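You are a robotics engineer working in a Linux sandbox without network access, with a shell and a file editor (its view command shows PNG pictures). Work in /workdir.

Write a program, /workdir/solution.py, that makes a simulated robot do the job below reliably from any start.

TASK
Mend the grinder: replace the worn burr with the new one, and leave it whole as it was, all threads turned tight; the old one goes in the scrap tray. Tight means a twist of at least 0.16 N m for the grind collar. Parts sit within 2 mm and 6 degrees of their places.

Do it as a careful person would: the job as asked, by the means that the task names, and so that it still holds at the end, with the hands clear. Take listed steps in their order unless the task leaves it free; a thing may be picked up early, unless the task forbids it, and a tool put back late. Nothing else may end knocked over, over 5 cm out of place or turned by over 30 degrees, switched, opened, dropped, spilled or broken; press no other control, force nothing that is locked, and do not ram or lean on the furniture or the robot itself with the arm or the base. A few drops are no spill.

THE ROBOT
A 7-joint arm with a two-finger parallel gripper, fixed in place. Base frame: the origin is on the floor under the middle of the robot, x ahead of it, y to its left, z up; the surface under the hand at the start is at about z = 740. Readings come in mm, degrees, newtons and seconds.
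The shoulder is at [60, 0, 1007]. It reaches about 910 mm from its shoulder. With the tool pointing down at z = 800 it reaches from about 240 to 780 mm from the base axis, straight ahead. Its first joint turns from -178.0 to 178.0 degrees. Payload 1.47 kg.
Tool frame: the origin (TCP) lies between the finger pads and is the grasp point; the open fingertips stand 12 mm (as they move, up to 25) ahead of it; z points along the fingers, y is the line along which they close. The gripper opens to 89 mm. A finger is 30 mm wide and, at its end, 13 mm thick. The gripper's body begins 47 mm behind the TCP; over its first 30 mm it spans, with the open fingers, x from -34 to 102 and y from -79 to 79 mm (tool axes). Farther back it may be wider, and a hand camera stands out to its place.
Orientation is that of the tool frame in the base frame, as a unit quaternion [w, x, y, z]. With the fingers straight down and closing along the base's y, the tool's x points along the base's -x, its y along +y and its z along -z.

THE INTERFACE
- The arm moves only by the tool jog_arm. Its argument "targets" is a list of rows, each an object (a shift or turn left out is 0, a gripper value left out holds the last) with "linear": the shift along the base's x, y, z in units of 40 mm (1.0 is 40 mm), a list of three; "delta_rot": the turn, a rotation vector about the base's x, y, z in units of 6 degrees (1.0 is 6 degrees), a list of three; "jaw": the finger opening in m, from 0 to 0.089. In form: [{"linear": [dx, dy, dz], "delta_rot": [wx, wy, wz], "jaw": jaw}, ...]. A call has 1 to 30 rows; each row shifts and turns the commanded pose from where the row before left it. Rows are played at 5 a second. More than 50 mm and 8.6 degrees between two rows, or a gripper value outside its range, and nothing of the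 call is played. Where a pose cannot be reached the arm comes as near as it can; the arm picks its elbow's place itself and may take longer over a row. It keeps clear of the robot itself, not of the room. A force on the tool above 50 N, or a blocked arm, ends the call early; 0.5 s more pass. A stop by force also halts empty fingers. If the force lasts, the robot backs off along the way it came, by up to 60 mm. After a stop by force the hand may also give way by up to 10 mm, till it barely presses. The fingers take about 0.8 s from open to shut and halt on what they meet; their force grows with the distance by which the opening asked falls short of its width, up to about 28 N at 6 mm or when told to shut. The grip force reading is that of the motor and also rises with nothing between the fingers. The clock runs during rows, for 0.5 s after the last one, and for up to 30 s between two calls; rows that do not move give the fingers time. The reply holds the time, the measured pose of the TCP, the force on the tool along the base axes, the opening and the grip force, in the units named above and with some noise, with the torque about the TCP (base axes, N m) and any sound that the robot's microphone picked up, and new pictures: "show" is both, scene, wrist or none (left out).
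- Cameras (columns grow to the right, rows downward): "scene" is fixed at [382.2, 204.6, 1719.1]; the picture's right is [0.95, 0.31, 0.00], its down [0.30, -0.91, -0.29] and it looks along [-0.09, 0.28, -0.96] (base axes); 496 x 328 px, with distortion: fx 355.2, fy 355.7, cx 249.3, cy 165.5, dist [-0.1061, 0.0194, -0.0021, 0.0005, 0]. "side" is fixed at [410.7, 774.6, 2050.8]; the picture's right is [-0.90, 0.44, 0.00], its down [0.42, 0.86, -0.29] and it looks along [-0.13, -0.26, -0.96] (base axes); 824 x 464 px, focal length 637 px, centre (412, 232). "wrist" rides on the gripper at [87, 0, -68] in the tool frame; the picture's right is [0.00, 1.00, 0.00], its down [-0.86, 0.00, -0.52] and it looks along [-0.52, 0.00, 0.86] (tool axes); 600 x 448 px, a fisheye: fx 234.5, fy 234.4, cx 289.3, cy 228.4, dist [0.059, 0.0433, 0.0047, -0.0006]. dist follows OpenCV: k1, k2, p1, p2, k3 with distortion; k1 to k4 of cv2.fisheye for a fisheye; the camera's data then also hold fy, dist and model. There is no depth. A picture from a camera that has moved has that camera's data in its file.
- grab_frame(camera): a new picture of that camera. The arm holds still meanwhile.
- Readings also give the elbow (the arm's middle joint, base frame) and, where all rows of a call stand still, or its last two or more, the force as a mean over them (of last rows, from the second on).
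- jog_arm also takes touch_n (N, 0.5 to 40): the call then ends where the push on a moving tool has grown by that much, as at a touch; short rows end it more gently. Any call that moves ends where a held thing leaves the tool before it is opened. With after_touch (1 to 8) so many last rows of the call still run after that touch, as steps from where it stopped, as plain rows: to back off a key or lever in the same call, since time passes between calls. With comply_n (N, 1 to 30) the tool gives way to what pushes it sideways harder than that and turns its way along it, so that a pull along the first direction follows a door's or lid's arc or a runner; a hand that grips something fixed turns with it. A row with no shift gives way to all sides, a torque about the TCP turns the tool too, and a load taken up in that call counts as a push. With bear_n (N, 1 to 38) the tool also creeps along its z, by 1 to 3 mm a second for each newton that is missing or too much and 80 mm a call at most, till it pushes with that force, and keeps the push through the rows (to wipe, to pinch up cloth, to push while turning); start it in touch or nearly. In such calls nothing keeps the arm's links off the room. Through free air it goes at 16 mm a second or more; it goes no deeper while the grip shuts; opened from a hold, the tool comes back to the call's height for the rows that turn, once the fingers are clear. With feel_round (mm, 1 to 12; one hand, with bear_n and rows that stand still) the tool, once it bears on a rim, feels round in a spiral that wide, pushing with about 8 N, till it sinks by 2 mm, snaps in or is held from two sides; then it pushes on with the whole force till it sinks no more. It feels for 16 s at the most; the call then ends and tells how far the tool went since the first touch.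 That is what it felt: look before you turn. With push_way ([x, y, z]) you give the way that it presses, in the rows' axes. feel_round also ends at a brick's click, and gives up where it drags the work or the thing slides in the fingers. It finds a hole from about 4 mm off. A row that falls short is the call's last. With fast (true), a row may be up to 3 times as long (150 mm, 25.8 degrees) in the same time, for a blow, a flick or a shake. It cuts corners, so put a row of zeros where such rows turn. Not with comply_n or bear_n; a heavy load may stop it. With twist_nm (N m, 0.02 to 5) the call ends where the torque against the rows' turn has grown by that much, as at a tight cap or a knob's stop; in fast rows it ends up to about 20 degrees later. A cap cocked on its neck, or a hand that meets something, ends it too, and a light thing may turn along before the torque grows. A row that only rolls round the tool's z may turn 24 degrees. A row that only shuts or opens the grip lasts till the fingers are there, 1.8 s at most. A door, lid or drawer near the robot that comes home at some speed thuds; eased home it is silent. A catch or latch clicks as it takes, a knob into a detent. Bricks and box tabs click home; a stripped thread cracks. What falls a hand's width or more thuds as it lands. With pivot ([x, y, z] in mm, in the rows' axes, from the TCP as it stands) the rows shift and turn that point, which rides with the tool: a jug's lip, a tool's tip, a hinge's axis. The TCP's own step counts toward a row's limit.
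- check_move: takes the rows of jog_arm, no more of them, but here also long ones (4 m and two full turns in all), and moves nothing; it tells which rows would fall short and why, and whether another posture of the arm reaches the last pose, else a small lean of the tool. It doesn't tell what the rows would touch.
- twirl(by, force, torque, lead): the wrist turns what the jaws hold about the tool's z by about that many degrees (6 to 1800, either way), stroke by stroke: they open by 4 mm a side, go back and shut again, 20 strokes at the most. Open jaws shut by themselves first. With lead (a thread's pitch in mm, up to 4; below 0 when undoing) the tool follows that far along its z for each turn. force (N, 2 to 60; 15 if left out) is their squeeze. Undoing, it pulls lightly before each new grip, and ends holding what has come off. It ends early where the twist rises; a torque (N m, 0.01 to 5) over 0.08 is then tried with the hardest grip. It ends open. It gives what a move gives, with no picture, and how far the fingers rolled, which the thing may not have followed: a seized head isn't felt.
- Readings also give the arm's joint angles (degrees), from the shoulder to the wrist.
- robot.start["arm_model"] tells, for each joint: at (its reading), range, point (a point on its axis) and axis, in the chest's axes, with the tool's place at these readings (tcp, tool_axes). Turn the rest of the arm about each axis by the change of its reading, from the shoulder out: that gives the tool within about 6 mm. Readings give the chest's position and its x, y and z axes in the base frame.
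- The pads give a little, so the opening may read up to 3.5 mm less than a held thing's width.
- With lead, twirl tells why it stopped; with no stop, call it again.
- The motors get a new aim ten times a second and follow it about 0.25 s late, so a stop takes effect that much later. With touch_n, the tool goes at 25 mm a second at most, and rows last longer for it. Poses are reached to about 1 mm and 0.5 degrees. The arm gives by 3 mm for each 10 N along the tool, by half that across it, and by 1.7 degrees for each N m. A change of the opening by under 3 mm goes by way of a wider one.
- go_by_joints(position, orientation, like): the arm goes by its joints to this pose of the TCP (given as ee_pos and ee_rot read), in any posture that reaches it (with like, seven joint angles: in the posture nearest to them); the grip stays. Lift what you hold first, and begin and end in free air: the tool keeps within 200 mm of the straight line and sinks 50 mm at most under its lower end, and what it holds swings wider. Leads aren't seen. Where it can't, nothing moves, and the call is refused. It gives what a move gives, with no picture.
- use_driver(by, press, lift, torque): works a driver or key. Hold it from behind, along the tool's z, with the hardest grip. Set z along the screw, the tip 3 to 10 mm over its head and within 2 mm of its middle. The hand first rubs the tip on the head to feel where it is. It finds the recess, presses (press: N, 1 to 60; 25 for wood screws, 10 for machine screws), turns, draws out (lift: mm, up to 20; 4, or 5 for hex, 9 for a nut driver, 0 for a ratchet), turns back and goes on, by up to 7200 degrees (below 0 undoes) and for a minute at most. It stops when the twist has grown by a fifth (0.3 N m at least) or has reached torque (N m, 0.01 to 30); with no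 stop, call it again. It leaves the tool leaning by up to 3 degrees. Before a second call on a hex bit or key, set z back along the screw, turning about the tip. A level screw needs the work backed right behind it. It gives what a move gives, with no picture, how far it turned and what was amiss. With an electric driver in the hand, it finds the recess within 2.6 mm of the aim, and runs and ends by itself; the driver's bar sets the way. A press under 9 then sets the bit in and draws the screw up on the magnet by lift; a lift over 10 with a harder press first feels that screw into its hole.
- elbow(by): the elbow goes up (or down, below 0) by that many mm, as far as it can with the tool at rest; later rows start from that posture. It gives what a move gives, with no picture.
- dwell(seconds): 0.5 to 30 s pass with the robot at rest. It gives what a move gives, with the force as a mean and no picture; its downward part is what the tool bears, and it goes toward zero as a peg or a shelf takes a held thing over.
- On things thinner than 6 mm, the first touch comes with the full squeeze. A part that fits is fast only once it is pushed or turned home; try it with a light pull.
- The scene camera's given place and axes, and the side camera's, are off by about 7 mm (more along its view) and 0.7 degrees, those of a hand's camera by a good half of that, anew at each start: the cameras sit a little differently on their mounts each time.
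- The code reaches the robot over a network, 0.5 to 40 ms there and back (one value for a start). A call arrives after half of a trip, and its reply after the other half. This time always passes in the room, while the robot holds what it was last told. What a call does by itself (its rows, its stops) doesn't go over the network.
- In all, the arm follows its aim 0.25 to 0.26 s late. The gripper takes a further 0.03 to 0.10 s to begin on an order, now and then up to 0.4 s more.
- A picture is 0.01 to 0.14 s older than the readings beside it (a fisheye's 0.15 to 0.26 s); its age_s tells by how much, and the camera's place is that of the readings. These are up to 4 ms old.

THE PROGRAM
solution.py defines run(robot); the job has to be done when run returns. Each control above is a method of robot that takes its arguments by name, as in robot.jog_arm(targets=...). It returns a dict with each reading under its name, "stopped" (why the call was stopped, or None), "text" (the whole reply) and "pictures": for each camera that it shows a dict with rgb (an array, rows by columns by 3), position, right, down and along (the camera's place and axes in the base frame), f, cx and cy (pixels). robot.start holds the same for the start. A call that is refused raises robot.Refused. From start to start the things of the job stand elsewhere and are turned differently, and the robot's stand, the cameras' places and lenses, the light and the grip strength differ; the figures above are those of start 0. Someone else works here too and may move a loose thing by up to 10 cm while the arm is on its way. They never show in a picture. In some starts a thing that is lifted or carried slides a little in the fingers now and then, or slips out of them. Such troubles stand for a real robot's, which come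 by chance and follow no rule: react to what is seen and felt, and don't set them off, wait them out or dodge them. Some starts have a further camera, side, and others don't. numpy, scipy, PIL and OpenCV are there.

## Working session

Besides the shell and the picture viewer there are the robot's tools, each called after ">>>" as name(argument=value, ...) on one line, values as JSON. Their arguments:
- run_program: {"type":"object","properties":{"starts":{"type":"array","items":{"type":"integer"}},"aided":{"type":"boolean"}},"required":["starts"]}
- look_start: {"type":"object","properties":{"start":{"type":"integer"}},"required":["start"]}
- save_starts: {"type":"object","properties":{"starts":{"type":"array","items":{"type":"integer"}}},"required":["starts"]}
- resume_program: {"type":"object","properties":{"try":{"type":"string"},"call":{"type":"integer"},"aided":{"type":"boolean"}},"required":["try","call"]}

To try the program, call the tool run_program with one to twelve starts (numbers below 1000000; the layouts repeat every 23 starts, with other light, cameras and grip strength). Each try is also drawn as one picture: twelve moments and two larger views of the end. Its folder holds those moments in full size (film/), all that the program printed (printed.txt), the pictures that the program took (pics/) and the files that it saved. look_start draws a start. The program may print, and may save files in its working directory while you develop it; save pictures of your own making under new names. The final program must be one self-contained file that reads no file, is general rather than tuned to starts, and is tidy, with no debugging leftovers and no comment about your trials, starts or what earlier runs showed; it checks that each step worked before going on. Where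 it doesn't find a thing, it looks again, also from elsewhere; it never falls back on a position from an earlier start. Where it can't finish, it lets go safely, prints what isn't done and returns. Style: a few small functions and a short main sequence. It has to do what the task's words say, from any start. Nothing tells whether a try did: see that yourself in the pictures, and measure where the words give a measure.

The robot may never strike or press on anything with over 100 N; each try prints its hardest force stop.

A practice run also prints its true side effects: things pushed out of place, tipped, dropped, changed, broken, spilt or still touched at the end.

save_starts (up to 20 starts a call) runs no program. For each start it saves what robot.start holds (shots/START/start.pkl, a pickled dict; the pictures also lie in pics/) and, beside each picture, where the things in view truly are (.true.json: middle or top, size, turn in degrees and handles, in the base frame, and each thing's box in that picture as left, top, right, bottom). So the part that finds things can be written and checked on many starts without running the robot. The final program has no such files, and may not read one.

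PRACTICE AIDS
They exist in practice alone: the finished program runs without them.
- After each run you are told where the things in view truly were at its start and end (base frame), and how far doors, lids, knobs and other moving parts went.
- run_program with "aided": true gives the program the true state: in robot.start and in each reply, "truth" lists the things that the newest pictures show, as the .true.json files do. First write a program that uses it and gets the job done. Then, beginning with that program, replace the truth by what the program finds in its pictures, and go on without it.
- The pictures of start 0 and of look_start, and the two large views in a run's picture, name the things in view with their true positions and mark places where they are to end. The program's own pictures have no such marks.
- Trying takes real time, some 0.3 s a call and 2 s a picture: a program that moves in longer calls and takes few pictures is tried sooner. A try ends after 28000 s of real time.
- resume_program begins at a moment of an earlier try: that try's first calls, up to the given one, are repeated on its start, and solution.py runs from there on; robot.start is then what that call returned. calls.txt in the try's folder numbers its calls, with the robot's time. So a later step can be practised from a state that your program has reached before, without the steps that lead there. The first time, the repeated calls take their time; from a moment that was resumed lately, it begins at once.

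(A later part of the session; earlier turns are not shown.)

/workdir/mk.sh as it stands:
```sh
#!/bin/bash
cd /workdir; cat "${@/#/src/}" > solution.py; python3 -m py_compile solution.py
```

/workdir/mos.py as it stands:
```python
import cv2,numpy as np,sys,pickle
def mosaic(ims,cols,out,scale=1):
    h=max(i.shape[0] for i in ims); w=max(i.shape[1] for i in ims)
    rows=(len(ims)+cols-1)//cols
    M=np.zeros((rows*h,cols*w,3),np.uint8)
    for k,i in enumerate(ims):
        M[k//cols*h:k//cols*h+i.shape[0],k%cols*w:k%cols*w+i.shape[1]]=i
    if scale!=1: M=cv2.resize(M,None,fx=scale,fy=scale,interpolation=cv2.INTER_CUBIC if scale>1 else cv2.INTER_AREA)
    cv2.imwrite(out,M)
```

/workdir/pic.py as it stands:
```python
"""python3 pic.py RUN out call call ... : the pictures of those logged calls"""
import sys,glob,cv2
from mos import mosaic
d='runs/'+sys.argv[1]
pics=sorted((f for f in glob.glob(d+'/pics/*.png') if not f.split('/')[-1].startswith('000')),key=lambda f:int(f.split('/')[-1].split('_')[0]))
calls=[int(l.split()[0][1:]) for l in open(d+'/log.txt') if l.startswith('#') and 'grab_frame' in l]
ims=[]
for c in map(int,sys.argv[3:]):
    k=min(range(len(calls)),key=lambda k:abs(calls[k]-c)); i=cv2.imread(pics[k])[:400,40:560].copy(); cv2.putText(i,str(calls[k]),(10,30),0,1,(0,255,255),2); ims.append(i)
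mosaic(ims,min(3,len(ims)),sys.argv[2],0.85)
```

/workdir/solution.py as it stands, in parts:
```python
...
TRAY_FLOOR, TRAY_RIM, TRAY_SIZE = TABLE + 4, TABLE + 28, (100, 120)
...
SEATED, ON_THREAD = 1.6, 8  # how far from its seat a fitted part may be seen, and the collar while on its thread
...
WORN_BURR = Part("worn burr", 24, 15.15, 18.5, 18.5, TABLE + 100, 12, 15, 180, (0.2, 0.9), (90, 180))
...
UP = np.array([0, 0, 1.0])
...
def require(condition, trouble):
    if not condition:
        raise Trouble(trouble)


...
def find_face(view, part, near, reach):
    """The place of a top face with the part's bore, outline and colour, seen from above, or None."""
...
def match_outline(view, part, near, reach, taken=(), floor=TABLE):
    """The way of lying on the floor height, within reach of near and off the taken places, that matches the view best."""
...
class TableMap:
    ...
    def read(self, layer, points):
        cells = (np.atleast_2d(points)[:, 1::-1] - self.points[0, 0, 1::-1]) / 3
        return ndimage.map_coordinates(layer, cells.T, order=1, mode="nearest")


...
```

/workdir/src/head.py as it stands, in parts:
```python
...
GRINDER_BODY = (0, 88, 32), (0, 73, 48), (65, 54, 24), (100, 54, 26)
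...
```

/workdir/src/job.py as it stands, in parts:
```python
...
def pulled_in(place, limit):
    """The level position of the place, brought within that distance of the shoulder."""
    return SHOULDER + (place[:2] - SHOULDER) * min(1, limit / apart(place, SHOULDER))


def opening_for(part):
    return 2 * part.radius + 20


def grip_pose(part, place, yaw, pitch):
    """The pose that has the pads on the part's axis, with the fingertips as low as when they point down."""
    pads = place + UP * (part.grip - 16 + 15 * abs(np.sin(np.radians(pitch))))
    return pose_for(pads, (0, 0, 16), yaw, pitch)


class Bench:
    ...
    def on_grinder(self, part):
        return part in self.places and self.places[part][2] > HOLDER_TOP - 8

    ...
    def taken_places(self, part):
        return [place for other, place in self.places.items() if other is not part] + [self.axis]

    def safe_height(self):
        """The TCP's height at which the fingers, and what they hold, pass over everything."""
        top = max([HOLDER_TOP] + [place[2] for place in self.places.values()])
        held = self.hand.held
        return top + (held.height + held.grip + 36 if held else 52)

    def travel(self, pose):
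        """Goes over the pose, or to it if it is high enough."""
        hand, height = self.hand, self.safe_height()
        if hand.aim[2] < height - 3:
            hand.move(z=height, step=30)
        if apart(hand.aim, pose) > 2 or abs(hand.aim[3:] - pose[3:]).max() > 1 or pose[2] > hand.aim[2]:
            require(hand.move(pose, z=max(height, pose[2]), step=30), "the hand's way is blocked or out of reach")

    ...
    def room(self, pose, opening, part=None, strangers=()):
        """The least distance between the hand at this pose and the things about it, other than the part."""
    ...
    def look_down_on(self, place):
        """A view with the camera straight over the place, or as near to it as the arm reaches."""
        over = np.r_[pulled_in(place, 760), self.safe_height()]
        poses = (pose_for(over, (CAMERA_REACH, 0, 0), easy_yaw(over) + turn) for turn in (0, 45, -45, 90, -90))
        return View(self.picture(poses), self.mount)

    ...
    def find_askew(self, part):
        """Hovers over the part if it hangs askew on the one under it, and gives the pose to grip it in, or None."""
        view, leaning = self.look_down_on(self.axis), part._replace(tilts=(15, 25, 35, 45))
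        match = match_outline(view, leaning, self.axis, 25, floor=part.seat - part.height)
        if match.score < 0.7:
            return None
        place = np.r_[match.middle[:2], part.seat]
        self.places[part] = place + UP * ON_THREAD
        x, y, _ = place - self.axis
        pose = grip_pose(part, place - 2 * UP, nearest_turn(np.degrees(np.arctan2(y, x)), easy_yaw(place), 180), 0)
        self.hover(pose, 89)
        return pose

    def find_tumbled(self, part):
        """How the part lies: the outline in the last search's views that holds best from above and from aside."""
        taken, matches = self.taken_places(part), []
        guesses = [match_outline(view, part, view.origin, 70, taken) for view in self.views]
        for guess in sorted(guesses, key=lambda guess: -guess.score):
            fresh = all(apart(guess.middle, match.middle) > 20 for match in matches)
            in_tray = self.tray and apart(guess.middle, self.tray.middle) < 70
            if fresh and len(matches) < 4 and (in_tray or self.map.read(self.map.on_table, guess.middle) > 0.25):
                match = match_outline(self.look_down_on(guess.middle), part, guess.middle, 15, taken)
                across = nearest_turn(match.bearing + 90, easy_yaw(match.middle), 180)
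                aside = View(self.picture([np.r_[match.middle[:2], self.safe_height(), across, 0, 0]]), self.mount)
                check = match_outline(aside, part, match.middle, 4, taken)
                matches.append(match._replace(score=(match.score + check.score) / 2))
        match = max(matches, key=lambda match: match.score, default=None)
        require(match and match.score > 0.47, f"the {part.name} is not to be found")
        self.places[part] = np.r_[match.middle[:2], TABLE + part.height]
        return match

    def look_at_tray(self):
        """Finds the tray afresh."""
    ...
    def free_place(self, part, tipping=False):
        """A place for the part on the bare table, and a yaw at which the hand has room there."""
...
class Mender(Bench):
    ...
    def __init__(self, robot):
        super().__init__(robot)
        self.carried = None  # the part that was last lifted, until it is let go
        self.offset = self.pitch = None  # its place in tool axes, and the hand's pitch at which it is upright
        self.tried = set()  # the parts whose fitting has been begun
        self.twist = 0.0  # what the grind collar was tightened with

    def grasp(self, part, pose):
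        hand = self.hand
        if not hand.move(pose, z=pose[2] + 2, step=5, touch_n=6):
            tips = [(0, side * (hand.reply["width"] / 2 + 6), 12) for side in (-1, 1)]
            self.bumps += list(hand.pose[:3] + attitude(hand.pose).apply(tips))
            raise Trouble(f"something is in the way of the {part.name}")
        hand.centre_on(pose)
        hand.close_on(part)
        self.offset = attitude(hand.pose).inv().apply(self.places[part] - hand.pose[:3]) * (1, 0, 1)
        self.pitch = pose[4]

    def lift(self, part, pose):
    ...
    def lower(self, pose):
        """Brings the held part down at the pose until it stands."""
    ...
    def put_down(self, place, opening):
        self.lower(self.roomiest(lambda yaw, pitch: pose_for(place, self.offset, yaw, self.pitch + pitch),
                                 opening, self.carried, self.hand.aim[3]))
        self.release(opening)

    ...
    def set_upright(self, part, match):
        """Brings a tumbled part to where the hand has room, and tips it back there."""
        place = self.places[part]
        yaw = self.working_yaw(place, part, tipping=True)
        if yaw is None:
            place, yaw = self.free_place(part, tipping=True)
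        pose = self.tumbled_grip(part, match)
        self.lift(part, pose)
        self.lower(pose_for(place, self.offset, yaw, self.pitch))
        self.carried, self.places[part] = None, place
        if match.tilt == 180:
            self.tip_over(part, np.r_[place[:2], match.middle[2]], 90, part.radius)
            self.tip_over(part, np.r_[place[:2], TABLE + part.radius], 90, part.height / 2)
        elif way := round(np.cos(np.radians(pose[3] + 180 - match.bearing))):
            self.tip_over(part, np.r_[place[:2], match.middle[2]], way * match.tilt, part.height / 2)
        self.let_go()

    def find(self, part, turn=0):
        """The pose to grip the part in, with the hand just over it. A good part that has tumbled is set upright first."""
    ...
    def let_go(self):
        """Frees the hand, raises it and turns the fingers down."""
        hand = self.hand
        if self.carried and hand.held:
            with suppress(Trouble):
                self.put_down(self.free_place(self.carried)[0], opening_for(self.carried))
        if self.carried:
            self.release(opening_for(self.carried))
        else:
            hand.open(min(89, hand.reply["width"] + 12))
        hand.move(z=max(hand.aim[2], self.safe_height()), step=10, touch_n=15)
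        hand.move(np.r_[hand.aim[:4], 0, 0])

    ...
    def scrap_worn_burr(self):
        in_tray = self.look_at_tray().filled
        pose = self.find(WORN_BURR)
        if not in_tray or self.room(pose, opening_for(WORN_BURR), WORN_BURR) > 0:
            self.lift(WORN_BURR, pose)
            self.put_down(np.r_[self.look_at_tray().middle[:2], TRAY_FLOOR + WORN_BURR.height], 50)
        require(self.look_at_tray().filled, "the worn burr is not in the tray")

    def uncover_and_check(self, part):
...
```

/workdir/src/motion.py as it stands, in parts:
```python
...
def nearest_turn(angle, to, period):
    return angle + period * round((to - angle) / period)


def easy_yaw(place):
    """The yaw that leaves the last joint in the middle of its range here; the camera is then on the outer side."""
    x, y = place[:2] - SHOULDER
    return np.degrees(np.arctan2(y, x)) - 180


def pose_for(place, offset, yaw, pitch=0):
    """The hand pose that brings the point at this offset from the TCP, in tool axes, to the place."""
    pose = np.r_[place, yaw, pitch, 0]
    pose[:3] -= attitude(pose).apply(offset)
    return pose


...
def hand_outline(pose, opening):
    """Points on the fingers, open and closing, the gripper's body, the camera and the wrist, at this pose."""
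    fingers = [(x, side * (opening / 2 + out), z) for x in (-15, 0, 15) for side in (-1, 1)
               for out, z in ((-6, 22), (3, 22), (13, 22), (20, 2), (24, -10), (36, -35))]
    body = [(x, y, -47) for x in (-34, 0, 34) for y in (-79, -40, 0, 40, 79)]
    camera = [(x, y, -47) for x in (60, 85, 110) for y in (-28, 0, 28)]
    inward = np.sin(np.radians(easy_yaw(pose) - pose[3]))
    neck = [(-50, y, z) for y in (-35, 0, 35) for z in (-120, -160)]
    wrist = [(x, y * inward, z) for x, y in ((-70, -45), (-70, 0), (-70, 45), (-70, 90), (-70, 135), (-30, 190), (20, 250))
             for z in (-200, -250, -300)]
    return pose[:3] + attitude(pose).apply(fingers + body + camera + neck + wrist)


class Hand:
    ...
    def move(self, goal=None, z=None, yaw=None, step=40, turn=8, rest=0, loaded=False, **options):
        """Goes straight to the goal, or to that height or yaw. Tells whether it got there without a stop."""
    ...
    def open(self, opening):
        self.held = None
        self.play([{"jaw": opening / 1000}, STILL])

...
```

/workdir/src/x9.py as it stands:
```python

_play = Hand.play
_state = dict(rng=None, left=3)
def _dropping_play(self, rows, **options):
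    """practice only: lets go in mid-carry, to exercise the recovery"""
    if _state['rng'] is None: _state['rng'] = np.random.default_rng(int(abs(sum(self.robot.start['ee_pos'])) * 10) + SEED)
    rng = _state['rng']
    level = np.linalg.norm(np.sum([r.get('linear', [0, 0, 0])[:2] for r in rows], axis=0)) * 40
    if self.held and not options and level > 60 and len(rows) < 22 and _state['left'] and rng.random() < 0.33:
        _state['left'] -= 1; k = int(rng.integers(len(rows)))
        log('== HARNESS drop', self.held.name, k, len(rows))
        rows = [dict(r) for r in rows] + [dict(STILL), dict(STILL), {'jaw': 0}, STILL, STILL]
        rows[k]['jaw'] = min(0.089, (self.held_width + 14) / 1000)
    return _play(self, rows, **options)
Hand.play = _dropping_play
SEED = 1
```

```bash
cd /workdir; python pic.py 050_start104 v/a.png 944 948 952; sed -n '/^#927 /,/^#1076 /p' runs/050_start104/log.txt | grep -v '^#' | cut -c1-200 | head -70
```

```text
      | heard: thud
!! TROUBLE in insert  : the bean funnel slipped out of the fingers
>> let_go  bean funnel
>> release  bean funnel
>> put_on bean funnel 
>> uncover_and_check bean funnel 
>> take_off bean funnel 
>> free_place bean funnel 
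   .. is_bare [296.  390.1 740. ] -> True
== free (array([296. , 390.1, 792. ]), np.float64(-166.1777097643454))
>> find bean funnel 
   .. find_face bean funnel [170.  480.1 899. ] 26 -> None
   .. find_face bean funnel [170.  480.1 911. ] 26 -> None
   .. find_face bean funnel [169.7 480.3 792. ] 130 -> [170.6 480.6 779.6]
>> survey  
   .. find_face bean funnel [143.  507.1 792. ] 130 -> [179.5 471.3 780.3]
   .. find_face bean funnel [179.5 471.3 792. ] 12 -> None
   .. find_face bean funnel [167.  561.1 792. ] 130 -> None
   .. find_face bean funnel [113.  603.1 792. ] 130 -> None
   .. find_face bean funnel [329.  513.1 792. ] 130 -> None
   .. find_face bean funnel [332.  567.1 792. ] 130 -> None
   .. find_face bean funnel [383.  576.1 792. ] 130 -> None
   .. find_face bean funnel [413.  507.1 792. ] 130 -> None
   .. find_face bean funnel [419.  555.1 792. ] 130 -> None
   .. find_face bean funnel [-157.   459.1  792. ] 130 -> None
   .. find_face bean funnel [-112.   267.1  792. ] 130 -> None
   .. find_face bean funnel [245.  480.1 792. ] 130 -> None
   .. find_face bean funnel [207.5 545.  792. ] 130 -> None
   .. find_face bean funnel [132.5 545.  792. ] 130 -> None
   .. find_face bean funnel [ 95.  480.1 792. ] 130 -> None
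   .. find_face bean funnel [132.5 415.1 792. ] 130 -> None
   .. find_face bean funnel [207.5 415.1 792. ] 130 -> None
   .. find_face bean funnel [170.  480.1 899. ] 26 -> None
   .. find_face bean funnel [170.  480.1 911. ] 26 -> None
   .. find_face bean funnel [170.  480.1 792. ] 130 -> [170.2 481.4 779.7]
   .. find_face bean funnel [170.2 481.4 792. ] 12 -> [170.2 481.4 779.6]
>> survey  
>> find_askew bean funnel 
   .. match_outline bean funnel [170.  480.1 899. ] 25 -> 0.69 [170.  479.  876.7] 45 270
>> find_tumbled bean funnel 
   .. match_outline bean funnel [ 170.1  477.8 1068.7] 70 -> 0.24 [209.1 456.3 767.5] 90 150
   .. match_outline bean funnel [ 143.7  504.  1068.7] 70 -> 0.25 [133.  458.1 767.5] 90 10
   .. match_outline bean funnel [ 166.8  556.6 1068.9] 70 -> 0.12 [128.8 500.  767.5] 90 320
   .. match_outline bean funnel [ 114.1  599.  1067.1] 70 -> 0.09 [141.5 584.3 766.1] 63 350
   .. match_outline bean funnel [ 328.4  511.1 1066.9] 70 -> 0.19 [331.3 511.1 767.5] 90 10
   .. match_outline bean funnel [ 331.5  565.3 1067.3] 70 -> 0.27 [331.5 516.5 767.5] 90 10
   .. match_outline bean funnel [ 382.2  573.  1067.7] 70 -> 0.27 [401.7 513.5 767.5] 90 260
   .. match_outline bean funnel [ 412.6  502.8 1068.5] 70 -> 0.17 [398.  504.7 767.5] 90 150
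   .. match_outline bean funnel [ 418.4  550.8 1068.3] 70 -> 0.24 [399.9 509.8 767.5] 90 150
   .. match_outline bean funnel [-152.9  458.4 1066.9] 70 -> 0.86 [-168.6  458.4  766.1] 63 350
   .. match_outline bean funnel [-107.2  268.5 1067.3] 70 -> -0.00 [-219.9  155.8  766.1] 63 0
   .. match_outline bean funnel [ 245.9  475.6 1068.9] 70 -> 0.14 [210.6 456.  766.1] 63 150
   .. match_outline bean funnel [ 207.5  542.  1067. ] 70 -> 0.12 [208.5 495.2 767.5] 90 210
   .. match_outline bean funnel [ 133.8  541.1 1067.1] 70 -> 0.15 [132.8 496.2 767.5] 90 330
   .. match_outline bean funnel [  95.7  476.1 1068.9] 70 -> 0.17 [134.7 458.6 767.5] 90 20
   .. match_outline bean funnel [ 132.8  411.1 1067.9] 70 -> 0.14 [132.8 463.7 767.5] 90 30
   .. match_outline bean funnel [ 208.   410.9 1067.7] 70 -> 0.13 [207.  462.7 767.5] 90 150
   .. match_outline bean funnel [ 169.7  475.2 1068.8] 70 -> 0.24 [207.8 454.7 767.5] 90 150
   .. match_outline bean funnel [401.7 513.5 767.5] 15 -> 0.20 [398.7 507.5 767.5] 90 150
   .. match_outline bean funnel [398.7 507.5 767.5] 4 -> 0.26 [401.6 512.2 767.5] 90 150
   .. match_outline bean funnel [331.5 516.5 767.5] 15 -> 0.18 [332.4 512.5 767.5] 90 10
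   .. match_outline bean funnel [332.4 512.5 767.5] 4 -> 0.25 [332.1 517.5 767.5] 90 10
   .. match_outline bean funnel [133.  458.1 767.5] 15 -> 0.19 [134.  461.9 767.5] 90 20
   .. match_outline bean funnel [134.  461.9 767.5] 4 -> 0.12 [134.4 460.9 767.5] 90 0
   .. match_outline bean funnel [209.1 456.3 767.5] 15 -> 0.17 [213.  463.  767.5] 90 160
   .. match_outline bean funnel [213.  463.  767.5] 4 -> 0.10 [210.8 463.9 767.5] 90 260
!! TROUBLE in find_tumbled bean funnel : the bean funnel is not to be found
>> let_go  
```

View /workdir/v/a.png

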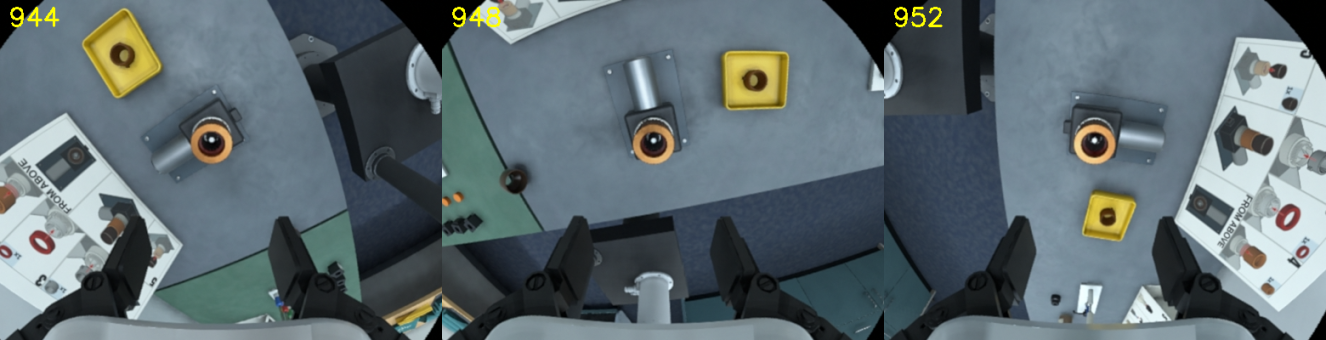

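```bash
cd /workdir; sed -n '/^#580 /,/^#648 /p' runs/050_start107/log.txt | cut -c1-260 | grep -v "grab_frame\|n=2  t" | head -110
```

```text
#580 jog_arm n=7  t=524.0 p=[387.5, 658.1, 879.5] a=[-66.2, 8.1, 0.2] j7=-48.4 F=[0.1, 0.1, -0.9] T=[-0.01, -0.01, 0.01] w=56.7 
#582 jog_arm n=1 {'touch_n': 6} t=526.6 p=[387.2, 657.1, 826.3] a=[-66.3, 8.0, 0.1] j7=-47.9 F=[0.0, 1.0, 0.3] T=[-0.01, -0.01, 0.01] w=56.7 
   .. cross_sight new burr [385.2 660.3 764. ] -> [385.2 660.3 764. ]
== found new burr [385.2 660.3 764. ] err (array([0.2, 0.3, 0. ]), 'yaw', -125.0, 'tilt', 0, 'call', 584) facing 54.9 pose [-66.2   8. ]
>> lift new burr 
#585 jog_arm n=9 {'touch_n': 6} t=529.9 p=[386.5, 658.1, 783.5] a=[-66.4, 7.9, 0.1] j7=-47.9 F=[0.1, -0.2, -0.1] T=[0.01, -0.03, 0.03] w=56.7 
#586 jog_arm n=1  t=530.6 p=[386.5, 658.1, 781.7] a=[-66.4, 8.0, 0.1] j7=-47.9 F=[1.5, 0.4, -0.1] T=[-0.03, 0.03, 0.0] w=56.7 
#587 jog_arm n=3  t=532.1 p=[387.3, 657.7, 781.8] a=[-66.4, 8.0, 0.1] j7=-48.0 F=[-0.34, -0.06, -0.12] T=[0.03, -0.01, 0.0] w=37.8 
#588 jog_arm n=6 {'touch_n': 15} t=533.8 p=[386.5, 657.7, 807.3] a=[-66.4, 8.0, 0.1] j7=-47.9 F=[-0.8, -0.8, -1.6] T=[-0.01, 0.03, -0.01] w=37.8 
>> insert  new burr
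#589 jog_arm n=4  t=536.1 p=[385.5, 656.0, 903.3] a=[-66.4, 8.0, 0.1] j7=-52.3 F=[-0.6, 0.2, 0.6] T=[0.01, 0.03, 0.01] w=0.0 stopped in row 4: the held thing left the tool; the commanded pose is now the measured one
!! TROUBLE in insert  : the new burr slipped out of the fingers
>> let_go  new burr
>> release  new burr
#591 jog_arm n=4  t=538.8 p=[384.3, 653.9, 916.8] a=[-66.3, 8.0, 0.3] j7=-52.1 F=[0.4, -0.1, 0.4] T=[0.01, -0.02, -0.02] w=56.8 
      | out of reach, approached as far as the arm can: row 3 (row 3: the arm is stretched; short by 9.0 mm and 0.0 degrees)
#592 jog_arm n=3 {'touch_n': 15} t=539.8 p=[383.4, 652.5, 923.5] a=[-66.3, 8.1, 0.3] j7=-51.8 F=[0.0, -0.4, 0.3] T=[-0.01, -0.01, 0.0] w=56.8 
      | out of reach, approached as far as the arm can: row 2 (row 2: the arm is stretched; short by 8.0 mm and 0.0 degrees)
      | out of reach, approached as far as the arm can: row 1 (row 1: the arm is stretched; short by 1.0 mm and 4.0 degrees)
>> put_on new burr 
>> find new burr 
#594 check_move n=2 
#595 jog_arm n=1  t=542.1 p=[381.7, 650.4, 938.0] a=[-66.2, 7.8, 0.7] j7=-51.7 F=[0.2, 0.5, -0.5] T=[0.0, 0.0, -0.03] w=56.8 
#596 jog_arm n=7  t=544.1 p=[347.5, 581.6, 937.9] a=[-116.2, 0.0, -0.3] j7=-1.1 F=[-0.6, 0.0, -0.2] T=[0.02, 0.01, 0.0] w=56.8 
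   .. find_face new burr [384.2 659.  764. ] 130 -> [394.1 665.5 753.7]
#599 check_move n=2 
      | would fall short: row 1, 2 (row 1: the arm is stretched; short by 44.0 mm and 30.0 degrees; no clear posture reaches the last pose from here; it does with the tool turned by [30.0, 4.0, 0.0] degrees about the base axes)
#600 check_move n=2 
      | would fall short: row 1, 2 (row 1: the arm is stretched; short by 43.0 mm and 24.0 degrees; no clear posture reaches the last pose from here; it does with the tool turned by [30.0, -3.0, 0.0] degrees about the base axes)
#601 check_move n=3 
      | would fall short: row 2, 3 (row 2: the arm is stretched; short by 43.0 mm and 36.0 degrees; no clear posture reaches the last pose from here; it does with the tool turned by [28.0, 12.0, 0.0] degrees about the base axes)
#602 check_move n=2 
      | would fall short: row 1, 2 (row 1: the arm is stretched; short by 43.0 mm and 19.0 degrees; no clear posture reaches the last pose from here; it does with the tool turned by [28.0, 12.0, 0.0] degrees about the base axes)
#603 check_move n=3 
      | would fall short: row 2, 3 (row 2: the arm is stretched; short by 42.0 mm and 39.0 degrees; no clear posture reaches the last pose from here; it does with the tool turned by [30.0, -3.0, 0.0] degrees about the base axes)
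#604 check_move n=2 
      | would fall short: row 1, 2 (row 1: the arm is stretched; short by 43.0 mm and 13.0 degrees; no clear posture reaches the last pose from here; it does with the tool turned by [30.0, 4.0, 0.0] degrees about the base axes)
#605 check_move n=3 
      | would fall short: row 2, 3 (row 2: the arm is stretched; short by 44.0 mm and 47.0 degrees; no clear posture reaches the last pose from here; it does with the tool turned by [30.0, 4.0, 0.0] degrees about the base axes)
#606 check_move n=2 
      | would fall short: row 1, 2 (row 1: the arm is stretched; short by 44.0 mm and 8.0 degrees; no clear posture reaches the last pose from here; it does with the tool turned by [30.0, -3.0, 0.0] degrees about the base axes)
#607 check_move n=3 
      | would fall short: row 2, 3 (row 2: the arm is stretched; short by 42.0 mm and 51.0 degrees; no clear posture reaches the last pose from here; it does with the tool turned by [28.0, 12.0, 0.0] degrees about the base axes)
#608 check_move n=2 
      | would fall short: row 1, 2 (row 1: the arm is stretched; short by 44.0 mm and 2.0 degrees; no clear posture reaches the last pose from here; it does with the tool turned by [28.0, 12.0, 0.0] degrees about the base axes)
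#609 check_move n=2 
      | would fall short: row 1, 2 (row 1: the arm is stretched; short by 43.0 mm and 3.0 degrees; no clear posture reaches the last pose from here; it does with the tool turned by [30.0, 4.0, 0.0] degrees about the base axes)
#610 check_move n=2 
      | would fall short: row 1, 2 (row 1: the arm is stretched; short by 42.0 mm and 9.0 degrees; no clear posture reaches the last pose from here; it does with the tool turned by [30.0, -3.0, 0.0] degrees about the base axes)
#611 check_move n=2 
      | would fall short: row 1, 2 (row 1: the arm is stretched; short by 42.0 mm and 14.0 degrees; no clear posture reaches the last pose from here; it does with the tool turned by [28.0, 12.0, 0.0] degrees about the base axes)
#612 check_move n=2 
      | would fall short: row 1, 2 (row 1: the arm is stretched; short by 42.0 mm and 20.0 degrees; no clear posture reaches the last pose from here; it does with the tool turned by [30.0, 4.0, 0.0] degrees about the base axes)
#613 check_move n=2 
      | would fall short: row 1, 2 (row 1: the arm is stretched; short by 42.0 mm and 25.0 degrees; no clear posture reaches the last pose from here; it does with the tool turned by [30.0, -3.0, 0.0] degrees about the base axes)
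#614 check_move n=2 
      | would fall short: row 1, 2 (row 1: the arm is stretched; short by 30.0 mm and 20.0 degrees; no clear posture reaches the last pose from here; it does with the tool turned by [30.0, 4.0, -3.0] degrees about the base axes)
#615 check_move n=2 
      | would fall short: row 1, 2 (row 1: the arm is stretched; short by 57.0 mm and 40.0 degrees; no clear posture reaches the last pose from here; it does with the tool turned by [30.0, 4.0, 3.0] degrees about the base axes)
#616 check_move n=2 
      | would fall short: row 1, 2 (row 1: the arm is stretched; short by 41.0 mm and 31.0 degrees; no clear posture reaches the last pose from here; it does with the tool turned by [28.0, -11.0, 0.0] degrees about the base axes)
#617 check_move n=2 
      | would fall short: row 1, 2 (row 1: the arm is stretched; short by 20.0 mm and 11.0 degrees; no clear posture reaches the last pose from here; it does with the tool turned by [15.0, -2.0, -1.0] degrees about the base axes)
#618 check_move n=2 
      | would fall short: row 1, 2 (row 1: the arm is stretched; short by 61.0 mm and 35.0 degrees; no clear posture reaches the last pose from here; it does with the tool turned by [30.0, -3.0, 3.0] degrees about the base axes)
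#619 check_move n=3 
      | would fall short: row 2, 3 (row 2: the arm is stretched; short by 33.0 mm and 27.0 degrees; no clear posture reaches the last pose from here; it does with the tool turned by [28.0, -11.0, -4.0] degrees about the base axes)
#620 check_move n=3 
      | would fall short: row 1, 2, 3 (row 1: the arm is stretched; short by 4.0 mm and 2.0 degrees; no clear posture reaches the last pose from here; it does with the tool turned by [27.0, 12.0, 3.0] degrees about the base axes)
#621 check_move n=3 
      | would fall short: row 2, 3 (row 2: the arm is stretched; short by 39.0 mm and 34.0 degrees; no clear posture reaches the last pose from here; it does with the tool turned by [24.0, -18.0, 0.0] degrees about the base axes)
#622 check_move n=2 
      | would fall short: row 1 (row 1: the arm is stretched; short by 13.0 mm and 6.0 degrees; another posture of the arm reaches the last pose)
#623 check_move n=2 
      | would fall short: row 1, 2 (row 1: the arm is stretched; short by 63.0 mm and 27.0 degrees; no clear posture reaches the last pose from here; it does with the tool turned by [28.0, -11.0, 3.0] degrees about the base axes)
#624 check_move n=3 
      | would fall short: row 2, 3 (row 2: the arm is stretched; short by 38.0 mm and 35.0 degrees; no clear posture reaches the last pose from here; it does with the tool turned by [30.0, -3.0, -4.0] degrees about the base axes)
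#625 check_move n=3 
      | would fall short: row 2, 3 (row 2: the arm is stretched; short by 56.0 mm and 54.0 degrees; no clear posture reaches the last pose from here; it does with the tool turned by [15.0, -2.0, 2.0] degrees about the base axes)
#626 check_move n=3 
      | would fall short: row 2, 3 (row 2: the arm is stretched; short by 39.0 mm and 38.0 degrees; no clear posture reaches the last pose from here; it does with the tool turned by [19.0, -24.0, 0.0] degrees about the base axes)
#627 check_move n=2 
#629 jog_arm n=5  t=548.0 p=[395.4, 662.1, 882.9] a=[-81.6, 8.1, -0.1] j7=-34.7 F=[0.7, -0.4, 1.5] T=[0.0, 0.04, -0.02] w=56.8 
#631 jog_arm n=1 {'touch_n': 6} t=550.7 p=[394.8, 663.2, 823.8] a=[-81.6, 7.7, -0.3] j7=-34.8 F=[-0.2, -0.2, 0.0] T=[0.03, -0.02, 0.01] w=56.8 
   .. cross_sight new burr [393.9 665.4 764. ] -> [393.9 665.4 764. ]
== found new burr [393.9 665.4 764. ] err (array([-0.1, -0.6,  0. ]), 'yaw', -125.0, 'tilt', 0, 'call', 633) facing 54.6 pose [-81.5   8. ]
>> lift new burr 
#634 jog_arm n=9 {'touch_n': 6} t=553.9 p=[393.5, 664.7, 782.4] a=[-81.6, 7.7, -0.3] j7=-34.8 F=[-0.8, 0.6, 0.3] T=[0.0, 0.03, 0.02] w=56.8 
#635 jog_arm n=1  t=554.6 p=[394.5, 664.2, 780.8] a=[-81.6, 7.7, -0.3] j7=-34.9 F=[0.1, 0.1, 0.5] T=[-0.02, -0.02, 0.01] w=56.8 
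#636 jog_arm n=1  t=555.4 p=[393.8, 663.6, 780.9] a=[-81.6, 8.1, -0.1] j7=-34.7 F=[0.4, 0.0, 0.2] T=[0.02, -0.02, 0.01] w=56.8 
#637 jog_arm n=1  t=556.1 p=[394.4, 663.1, 780.8] a=[-81.6, 8.1, -0.1] j7=-34.8 F=[0.3, -1.2, -0.3] T=[0.0, -0.02, 0.01] w=56.8 
#638 jog_arm n=3  t=557.6 p=[394.4, 663.1, 781.0] a=[-81.6, 8.1, -0.1] j7=-34.8 F=[0.11, -0.01, 0.16] T=[0.0, -0.03, -0.02] w=37.3 
#639 jog_arm n=6 {'touch_n': 15} t=559.3 p=[394.5, 663.1, 807.9] a=[-81.6, 8.1, -0.1] j7=-34.7 F=[-0.9, 1.3, -1.7] T=[-0.01, -0.04, -0.01] w=37.3 
>> insert  new burr
#640 jog_arm n=4  t=560.7 p=[392.8, 660.5, 901.1] a=[-81.6, 8.1, -0.1] j7=-35.0 F=[0.2, 0.1, -1.1] T=[0.0, -0.01, 0.02] w=37.3 
#641 jog_arm n=12  t=561.7 p=[366.9, 653.0, 903.2] a=[-86.1, 7.6, -0.2] j7=-29.9 F=[-0.6, -0.2, -1.6] T=[-0.01, -0.02, -0.01] w=37.3 
      | out of reach, approached as far as the arm can: row 2 (row 2: joint 4 at its end (1 is at the shoulder); short by 32.0 mm and 5.0 degrees)
!! TROUBLE in insert  : the hand's way is blocked or out of reach
>> let_go  new burr
>> free_place new burr new burr
#642 check_move n=3 
      | would fall short: row 1, 2, 3 (row 1: joint 4 at its end (1 is at the shoulder); short by 261.0 mm and 9.0 degrees; another posture of the arm reaches the last pose)
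#643 check_move n=3 
      | would fall short: row 1, 2, 3 (row 1: joint 4 at its end (1 is at the shoulder); short by 261.0 mm and 9.0 degrees; another posture of the arm reaches the last pose)
#644 check_move n=3 
      | would fall short: row 1, 2, 3 (row 1: joint 4 at its end (1 is at the shoulder); short by 261.0 mm and 30.0 degrees; another posture of the arm reaches the last pose)
#645 check_move n=3 
      | would fall short: row 1, 2, 3 (row 1: joint 4 at its end (1 is at the shoulder); short by 261.0 mm and 30.0 degrees; another posture of the arm reaches the last pose)
#646 check_move n=3 
      | would fall short: row 1, 2, 3 (row 1: joint 4 at its end (1 is at the shoulder); short by 261.0 mm and 15.0 degrees; another posture of the arm reaches the last pose)
```

```bash
cd /workdir; cp src/job.py src/job5.py; cp solution.py final3.py; python - <<'E'
import re
p='src/job.py'; s=open(p).read()
def rep(a,b):
    global s
    assert s.count(a)==1,(s.count(a),a); s=s.replace(a,b)
rep('''        """Goes over the pose, or to it if it is high enough."""
        hand, height = self.hand, self.safe_height()
        if hand.aim[2] < height - 3:
            hand.move(z=height, step=30)
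''','''        """Goes over the pose, or to it if it is high enough. Far out, it draws in as it rises, lest the arm be stretched."""
        hand, height = self.hand, self.safe_height()
        if hand.aim[2] < height - 3:
            hand.move(np.r_[pulled_in(hand.aim, 690), height, hand.aim[3:]], step=30)
''')
rep('''        view, leaning = self.look_down_on(self.axis), part._replace(tilts=(15, 25, 35, 45))
        match = match_outline(view, leaning, self.axis, 25, floor=part.seat - part.height)
        if match.score < 0.7:
            return None
        place = np.r_[match.middle[:2], part.seat]
        self.places[part] = place + UP * ON_THREAD
        x, y, _ = place - self.axis
        pose = grip_pose(part, place - 2 * UP, nearest_turn(np.degrees(np.arctan2(y, x)), easy_yaw(place), 180), 0)
''','''        view, leaning = self.look_down_on(self.axis), part._replace(tilts=(15, 25, 35, 45, 60, 75, 90))
        under = [other for other in self.places if other.seat < part.seat and self.on_grinder(other)]
        uncovered = any(find_face(view, other, self.places[other], 6) is not None for other in under)
        match = match_outline(view, leaning, self.axis, 25, floor=part.seat - part.height)
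        if uncovered or match.score < 0.7:
            return None
        place = np.r_[match.middle[:2], part.seat]
        self.places[part] = place + UP * ON_THREAD
        x, y, _ = place - self.axis
        bearing = match.bearing if match.tilt > 45 else np.degrees(np.arctan2(y, x))
        pose = grip_pose(part, place - 2 * UP, nearest_turn(bearing, easy_yaw(place), 180), 0)
''')
rep('''        self.offset = self.pitch = None  # its place in tool axes, and the hand's pitch at which it is upright
        self.tried = set()  # the parts whose fitting has been begun
''','''        self.offset = self.source = None  # its place in tool axes, and the pose in which the hand took it
        self.tried = set()  # the parts whose fitting or scrapping has been begun
''')
rep("        self.pitch = pose[4]\n","        self.source = pose\n")
rep("self.pitch + pitch)","self.source[4] + pitch)")
rep("pose_for(place, self.offset, yaw, self.pitch))","pose_for(place, self.offset, yaw, pose[4]))")
rep("self.offset, yaw, self.pitch)\n","self.offset, yaw, self.source[4])\n")
rep('''        """Frees the hand, raises it and turns the fingers down."""
        hand = self.hand
        if self.carried and hand.held:
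            with suppress(Trouble):
                self.put_down(self.free_place(self.carried)[0], opening_for(self.carried))
''','''        """Sets down what is carried, at a free place or else where it was taken; raises the hand with its fingers down."""
        hand = self.hand
        with suppress(Trouble):
            if self.carried and hand.held:
                self.put_down(self.free_place(self.carried)[0], opening_for(self.carried))
        with suppress(Trouble):
            if self.carried and hand.held:
                self.lower(self.source)
''')
rep('''        in_tray = self.look_at_tray().filled
        pose = self.find(WORN_BURR)
        if not in_tray or self.room(pose, opening_for(WORN_BURR), WORN_BURR) > 0:
            self.lift(WORN_BURR, pose)
            self.put_down(np.r_[self.look_at_tray().middle[:2], TRAY_FLOOR + WORN_BURR.height], 50)
        require(self.look_at_tray().filled, "the worn burr is not in the tray")
''','''        if not (self.look_at_tray().filled and WORN_BURR in self.tried):
            self.lift(WORN_BURR, self.find(WORN_BURR))
            self.tried.add(WORN_BURR)
            self.put_down(np.r_[self.look_at_tray().middle[:2], TRAY_FLOOR + WORN_BURR.height], 50)
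            require(self.look_at_tray().filled, "the worn burr is not in the tray")
        self.places[WORN_BURR] = np.r_[self.tray.middle[:2], TRAY_FLOOR + WORN_BURR.height]
''')
open(p,'w').write(s)
p='src/motion.py'; s=open(p).read()
rep("((-6, 22), (3, 22)","((-10, 22), (3, 22)")
open(p,'w').write(s)
E
grep -n "self.pitch" src/job.py; grep -l "slipped" runs/04[89]*/printed.txt | head -20; grep -n "side eff" -i runs/050_start101/*.txt | head
```

```text
runs/048_start12/printed.txt
runs/048_start161/printed.txt
runs/048_start29/printed.txt
runs/048_start41/printed.txt
runs/049_start146/printed.txt
runs/049_start29/printed.txt
```

```bash
cd /workdir; ./mk.sh head.py vision.py motion.py job.py; cp solution.py lib.py; python pic.py 050_start105 v/a.png 520 524 528 ; grep -n "match_outline new burr.* \(15\|4\) ->" runs/050_start10[457]/log.txt | cut -c1-170 | awk '$(NF-6)+0>0.4 || $(NF-5)+0>0.4 || $(NF-7)+0>0.4' | grep -- "-> 0\.[4-9]" | head -50
```

```text
runs/050_start104/log.txt:522:   .. match_outline new burr [176.2 546.2 758.5] 15 -> 0.59 [171.2 538.2 758.5] 90 0
runs/050_start104/log.txt:532:   .. match_outline new burr [382.9 371.8 758.5] 15 -> 0.61 [378.9 363.7 758.5] 90 110
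runs/050_start104/log.txt:537:   .. match_outline new burr [378.9 363.7 758.5] 4 -> 0.58 [378.4 363.6 758.5] 90 110
runs/050_start104/log.txt:542:   .. match_outline new burr [-170.1  298.6  758.5] 15 -> 0.46 [-168.2  295.6  758.5] 90 90
runs/050_start104/log.txt:545:   .. match_outline new burr [-168.2  295.6  758.5] 4 -> 0.47 [-168.2  295.6  758.5] 90 90
runs/050_start104/log.txt:550:   .. match_outline new burr [ 28.5 267.2 758.5] 15 -> 0.47 [ 14.4 264.2 758.5] 90 90
runs/050_start104/log.txt:734:   .. match_outline new burr [  7.5 389.4 752. ] 15 -> 0.79 [  7.5 389.4 752. ] 180 0
runs/050_start104/log.txt:739:   .. match_outline new burr [  7.5 389.4 752. ] 4 -> 0.51 [  7.5 388.9 752. ] 180 0
runs/050_start104/log.txt:914:   .. match_outline new burr [ 73.3 353.5 752. ] 15 -> 0.81 [ 70.  354.6 752. ] 180 0
runs/050_start104/log.txt:919:   .. match_outline new burr [ 70.  354.6 752. ] 4 -> 0.51 [ 72.  357.  758.5] 90 120
runs/050_start104/log.txt:924:   .. match_outline new burr [174.4 543.2 758.5] 15 -> 0.60 [170.4 537.2 758.5] 90 0
runs/050_start105/log.txt:589:   .. match_outline new burr [226.6 697.1 758.5] 15 -> 0.58 [221.6 687.1 758.5] 90 0
runs/050_start105/log.txt:731:   .. match_outline new burr [173.3 738.2 758.5] 15 -> 0.62 [174.3 738.2 758.5] 90 0
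runs/050_start105/log.txt:736:   .. match_outline new burr [174.3 738.2 758.5] 4 -> 0.62 [174.3 738.2 758.5] 90 0
runs/050_start105/log.txt:741:   .. match_outline new burr [223.1 697.8 758.5] 15 -> 0.58 [222.1 686.7 758.5] 90 0
runs/050_start105/log.txt:746:   .. match_outline new burr [222.1 686.7 758.5] 4 -> 0.59 [222.1 687.6 758.5] 90 0
runs/050_start105/log.txt:751:   .. match_outline new burr [141.  611.7 758.5] 15 -> 0.51 [141.  609.7 758.5] 90 0
runs/050_start105/log.txt:957:   .. match_outline new burr [225.3 695.6 758.5] 15 -> 0.58 [220.3 686.5 758.5] 90 0
runs/050_start105/log.txt:962:   .. match_outline new burr [220.3 686.5 758.5] 4 -> 0.45 [221.3 688.9 758.5] 90 0
runs/050_start105/log.txt:967:   .. match_outline new burr [173.7 738.1 758.5] 15 -> 0.67 [174.7 737.1 758.5] 90 0
runs/050_start105/log.txt:972:   .. match_outline new burr [174.7 737.1 758.5] 4 -> 0.67 [174.7 737.1 758.5] 90 0
runs/050_start105/log.txt:977:   .. match_outline new burr [141.4 612.4 758.5] 15 -> 0.54 [141.4 610.4 758.5] 90 0
runs/050_start105/log.txt:987:   .. match_outline new burr [198.1 593.4 758.5] 15 -> 0.48 [195.1 595.4 758.5] 90 70
runs/050_start105/log.txt:1213:   .. match_outline new burr [173.2 738.7 758.5] 15 -> 0.67 [174.2 737.7 758.5] 90 0
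runs/050_start105/log.txt:1218:   .. match_outline new burr [174.2 737.7 758.5] 4 -> 0.67 [174.2 737.7 758.5] 90 0
runs/050_start105/log.txt:1223:   .. match_outline new burr [225.  694.  758.5] 15 -> 0.58 [220.9 685.9 758.5] 90 0
runs/050_start105/log.txt:1228:   .. match_outline new burr [220.9 685.9 758.5] 4 -> 0.40 [220.9 688.3 758.5] 90 0
runs/050_start105/log.txt:1233:   .. match_outline new burr [196.8 594.7 758.5] 15 -> 0.46 [194.7 593.7 758.5] 90 70
runs/050_start105/log.txt:1243:   .. match_outline new burr [141.7 613.2 758.5] 15 -> 0.53 [140.7 611.2 758.5] 90 0
runs/050_start107/log.txt:1891:   .. match_outline new burr [317.6 630.3 752. ] 15 -> 0.87 [320.6 632.2 752. ] 180 0
runs/050_start107/log.txt:1896:   .. match_outline new burr [320.6 632.2 752. ] 4 -> 0.67 [319.6 632.2 752. ] 180 0
runs/050_start107/log.txt:1901:   .. match_outline new burr [117.9 589.8 758.5] 15 -> 0.57 [116.8 593.8 758.5] 90 0
runs/050_start107/log.txt:1911:   .. match_outline new burr [155.  588.7 758.5] 15 -> 0.43 [153.  589.6 758.5] 90 80
runs/050_start107/log.txt:1921:   .. match_outline new burr [ 94.6 494.2 758.5] 15 -> 0.46 [ 93.6 494.2 758.5] 90 110
```

```bash
cd /workdir; python - <<'E'
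p='src/job.py'; s=open(p).read()
def rep(a,b):
    global s
    assert s.count(a)==1,(s.count(a),a); s=s.replace(a,b)
rep('''        taken, matches = self.taken_places(part), []
''','''        taken, matches = self.taken_places(part) + [self.axis + (0, behind, 0) for behind, _, _ in GRINDER_BODY], []
''')
open(p,'w').write(s)
E
sed -i 's/^SEED = 1/SEED = 2/' src/x9.py; ./mk.sh head.py vision.py motion.py job.py x9.py ins.py dbg.py; df -h /workdir | tail -1
```

```text
/dev/vda        252G  3.9G   78G   5% /
```

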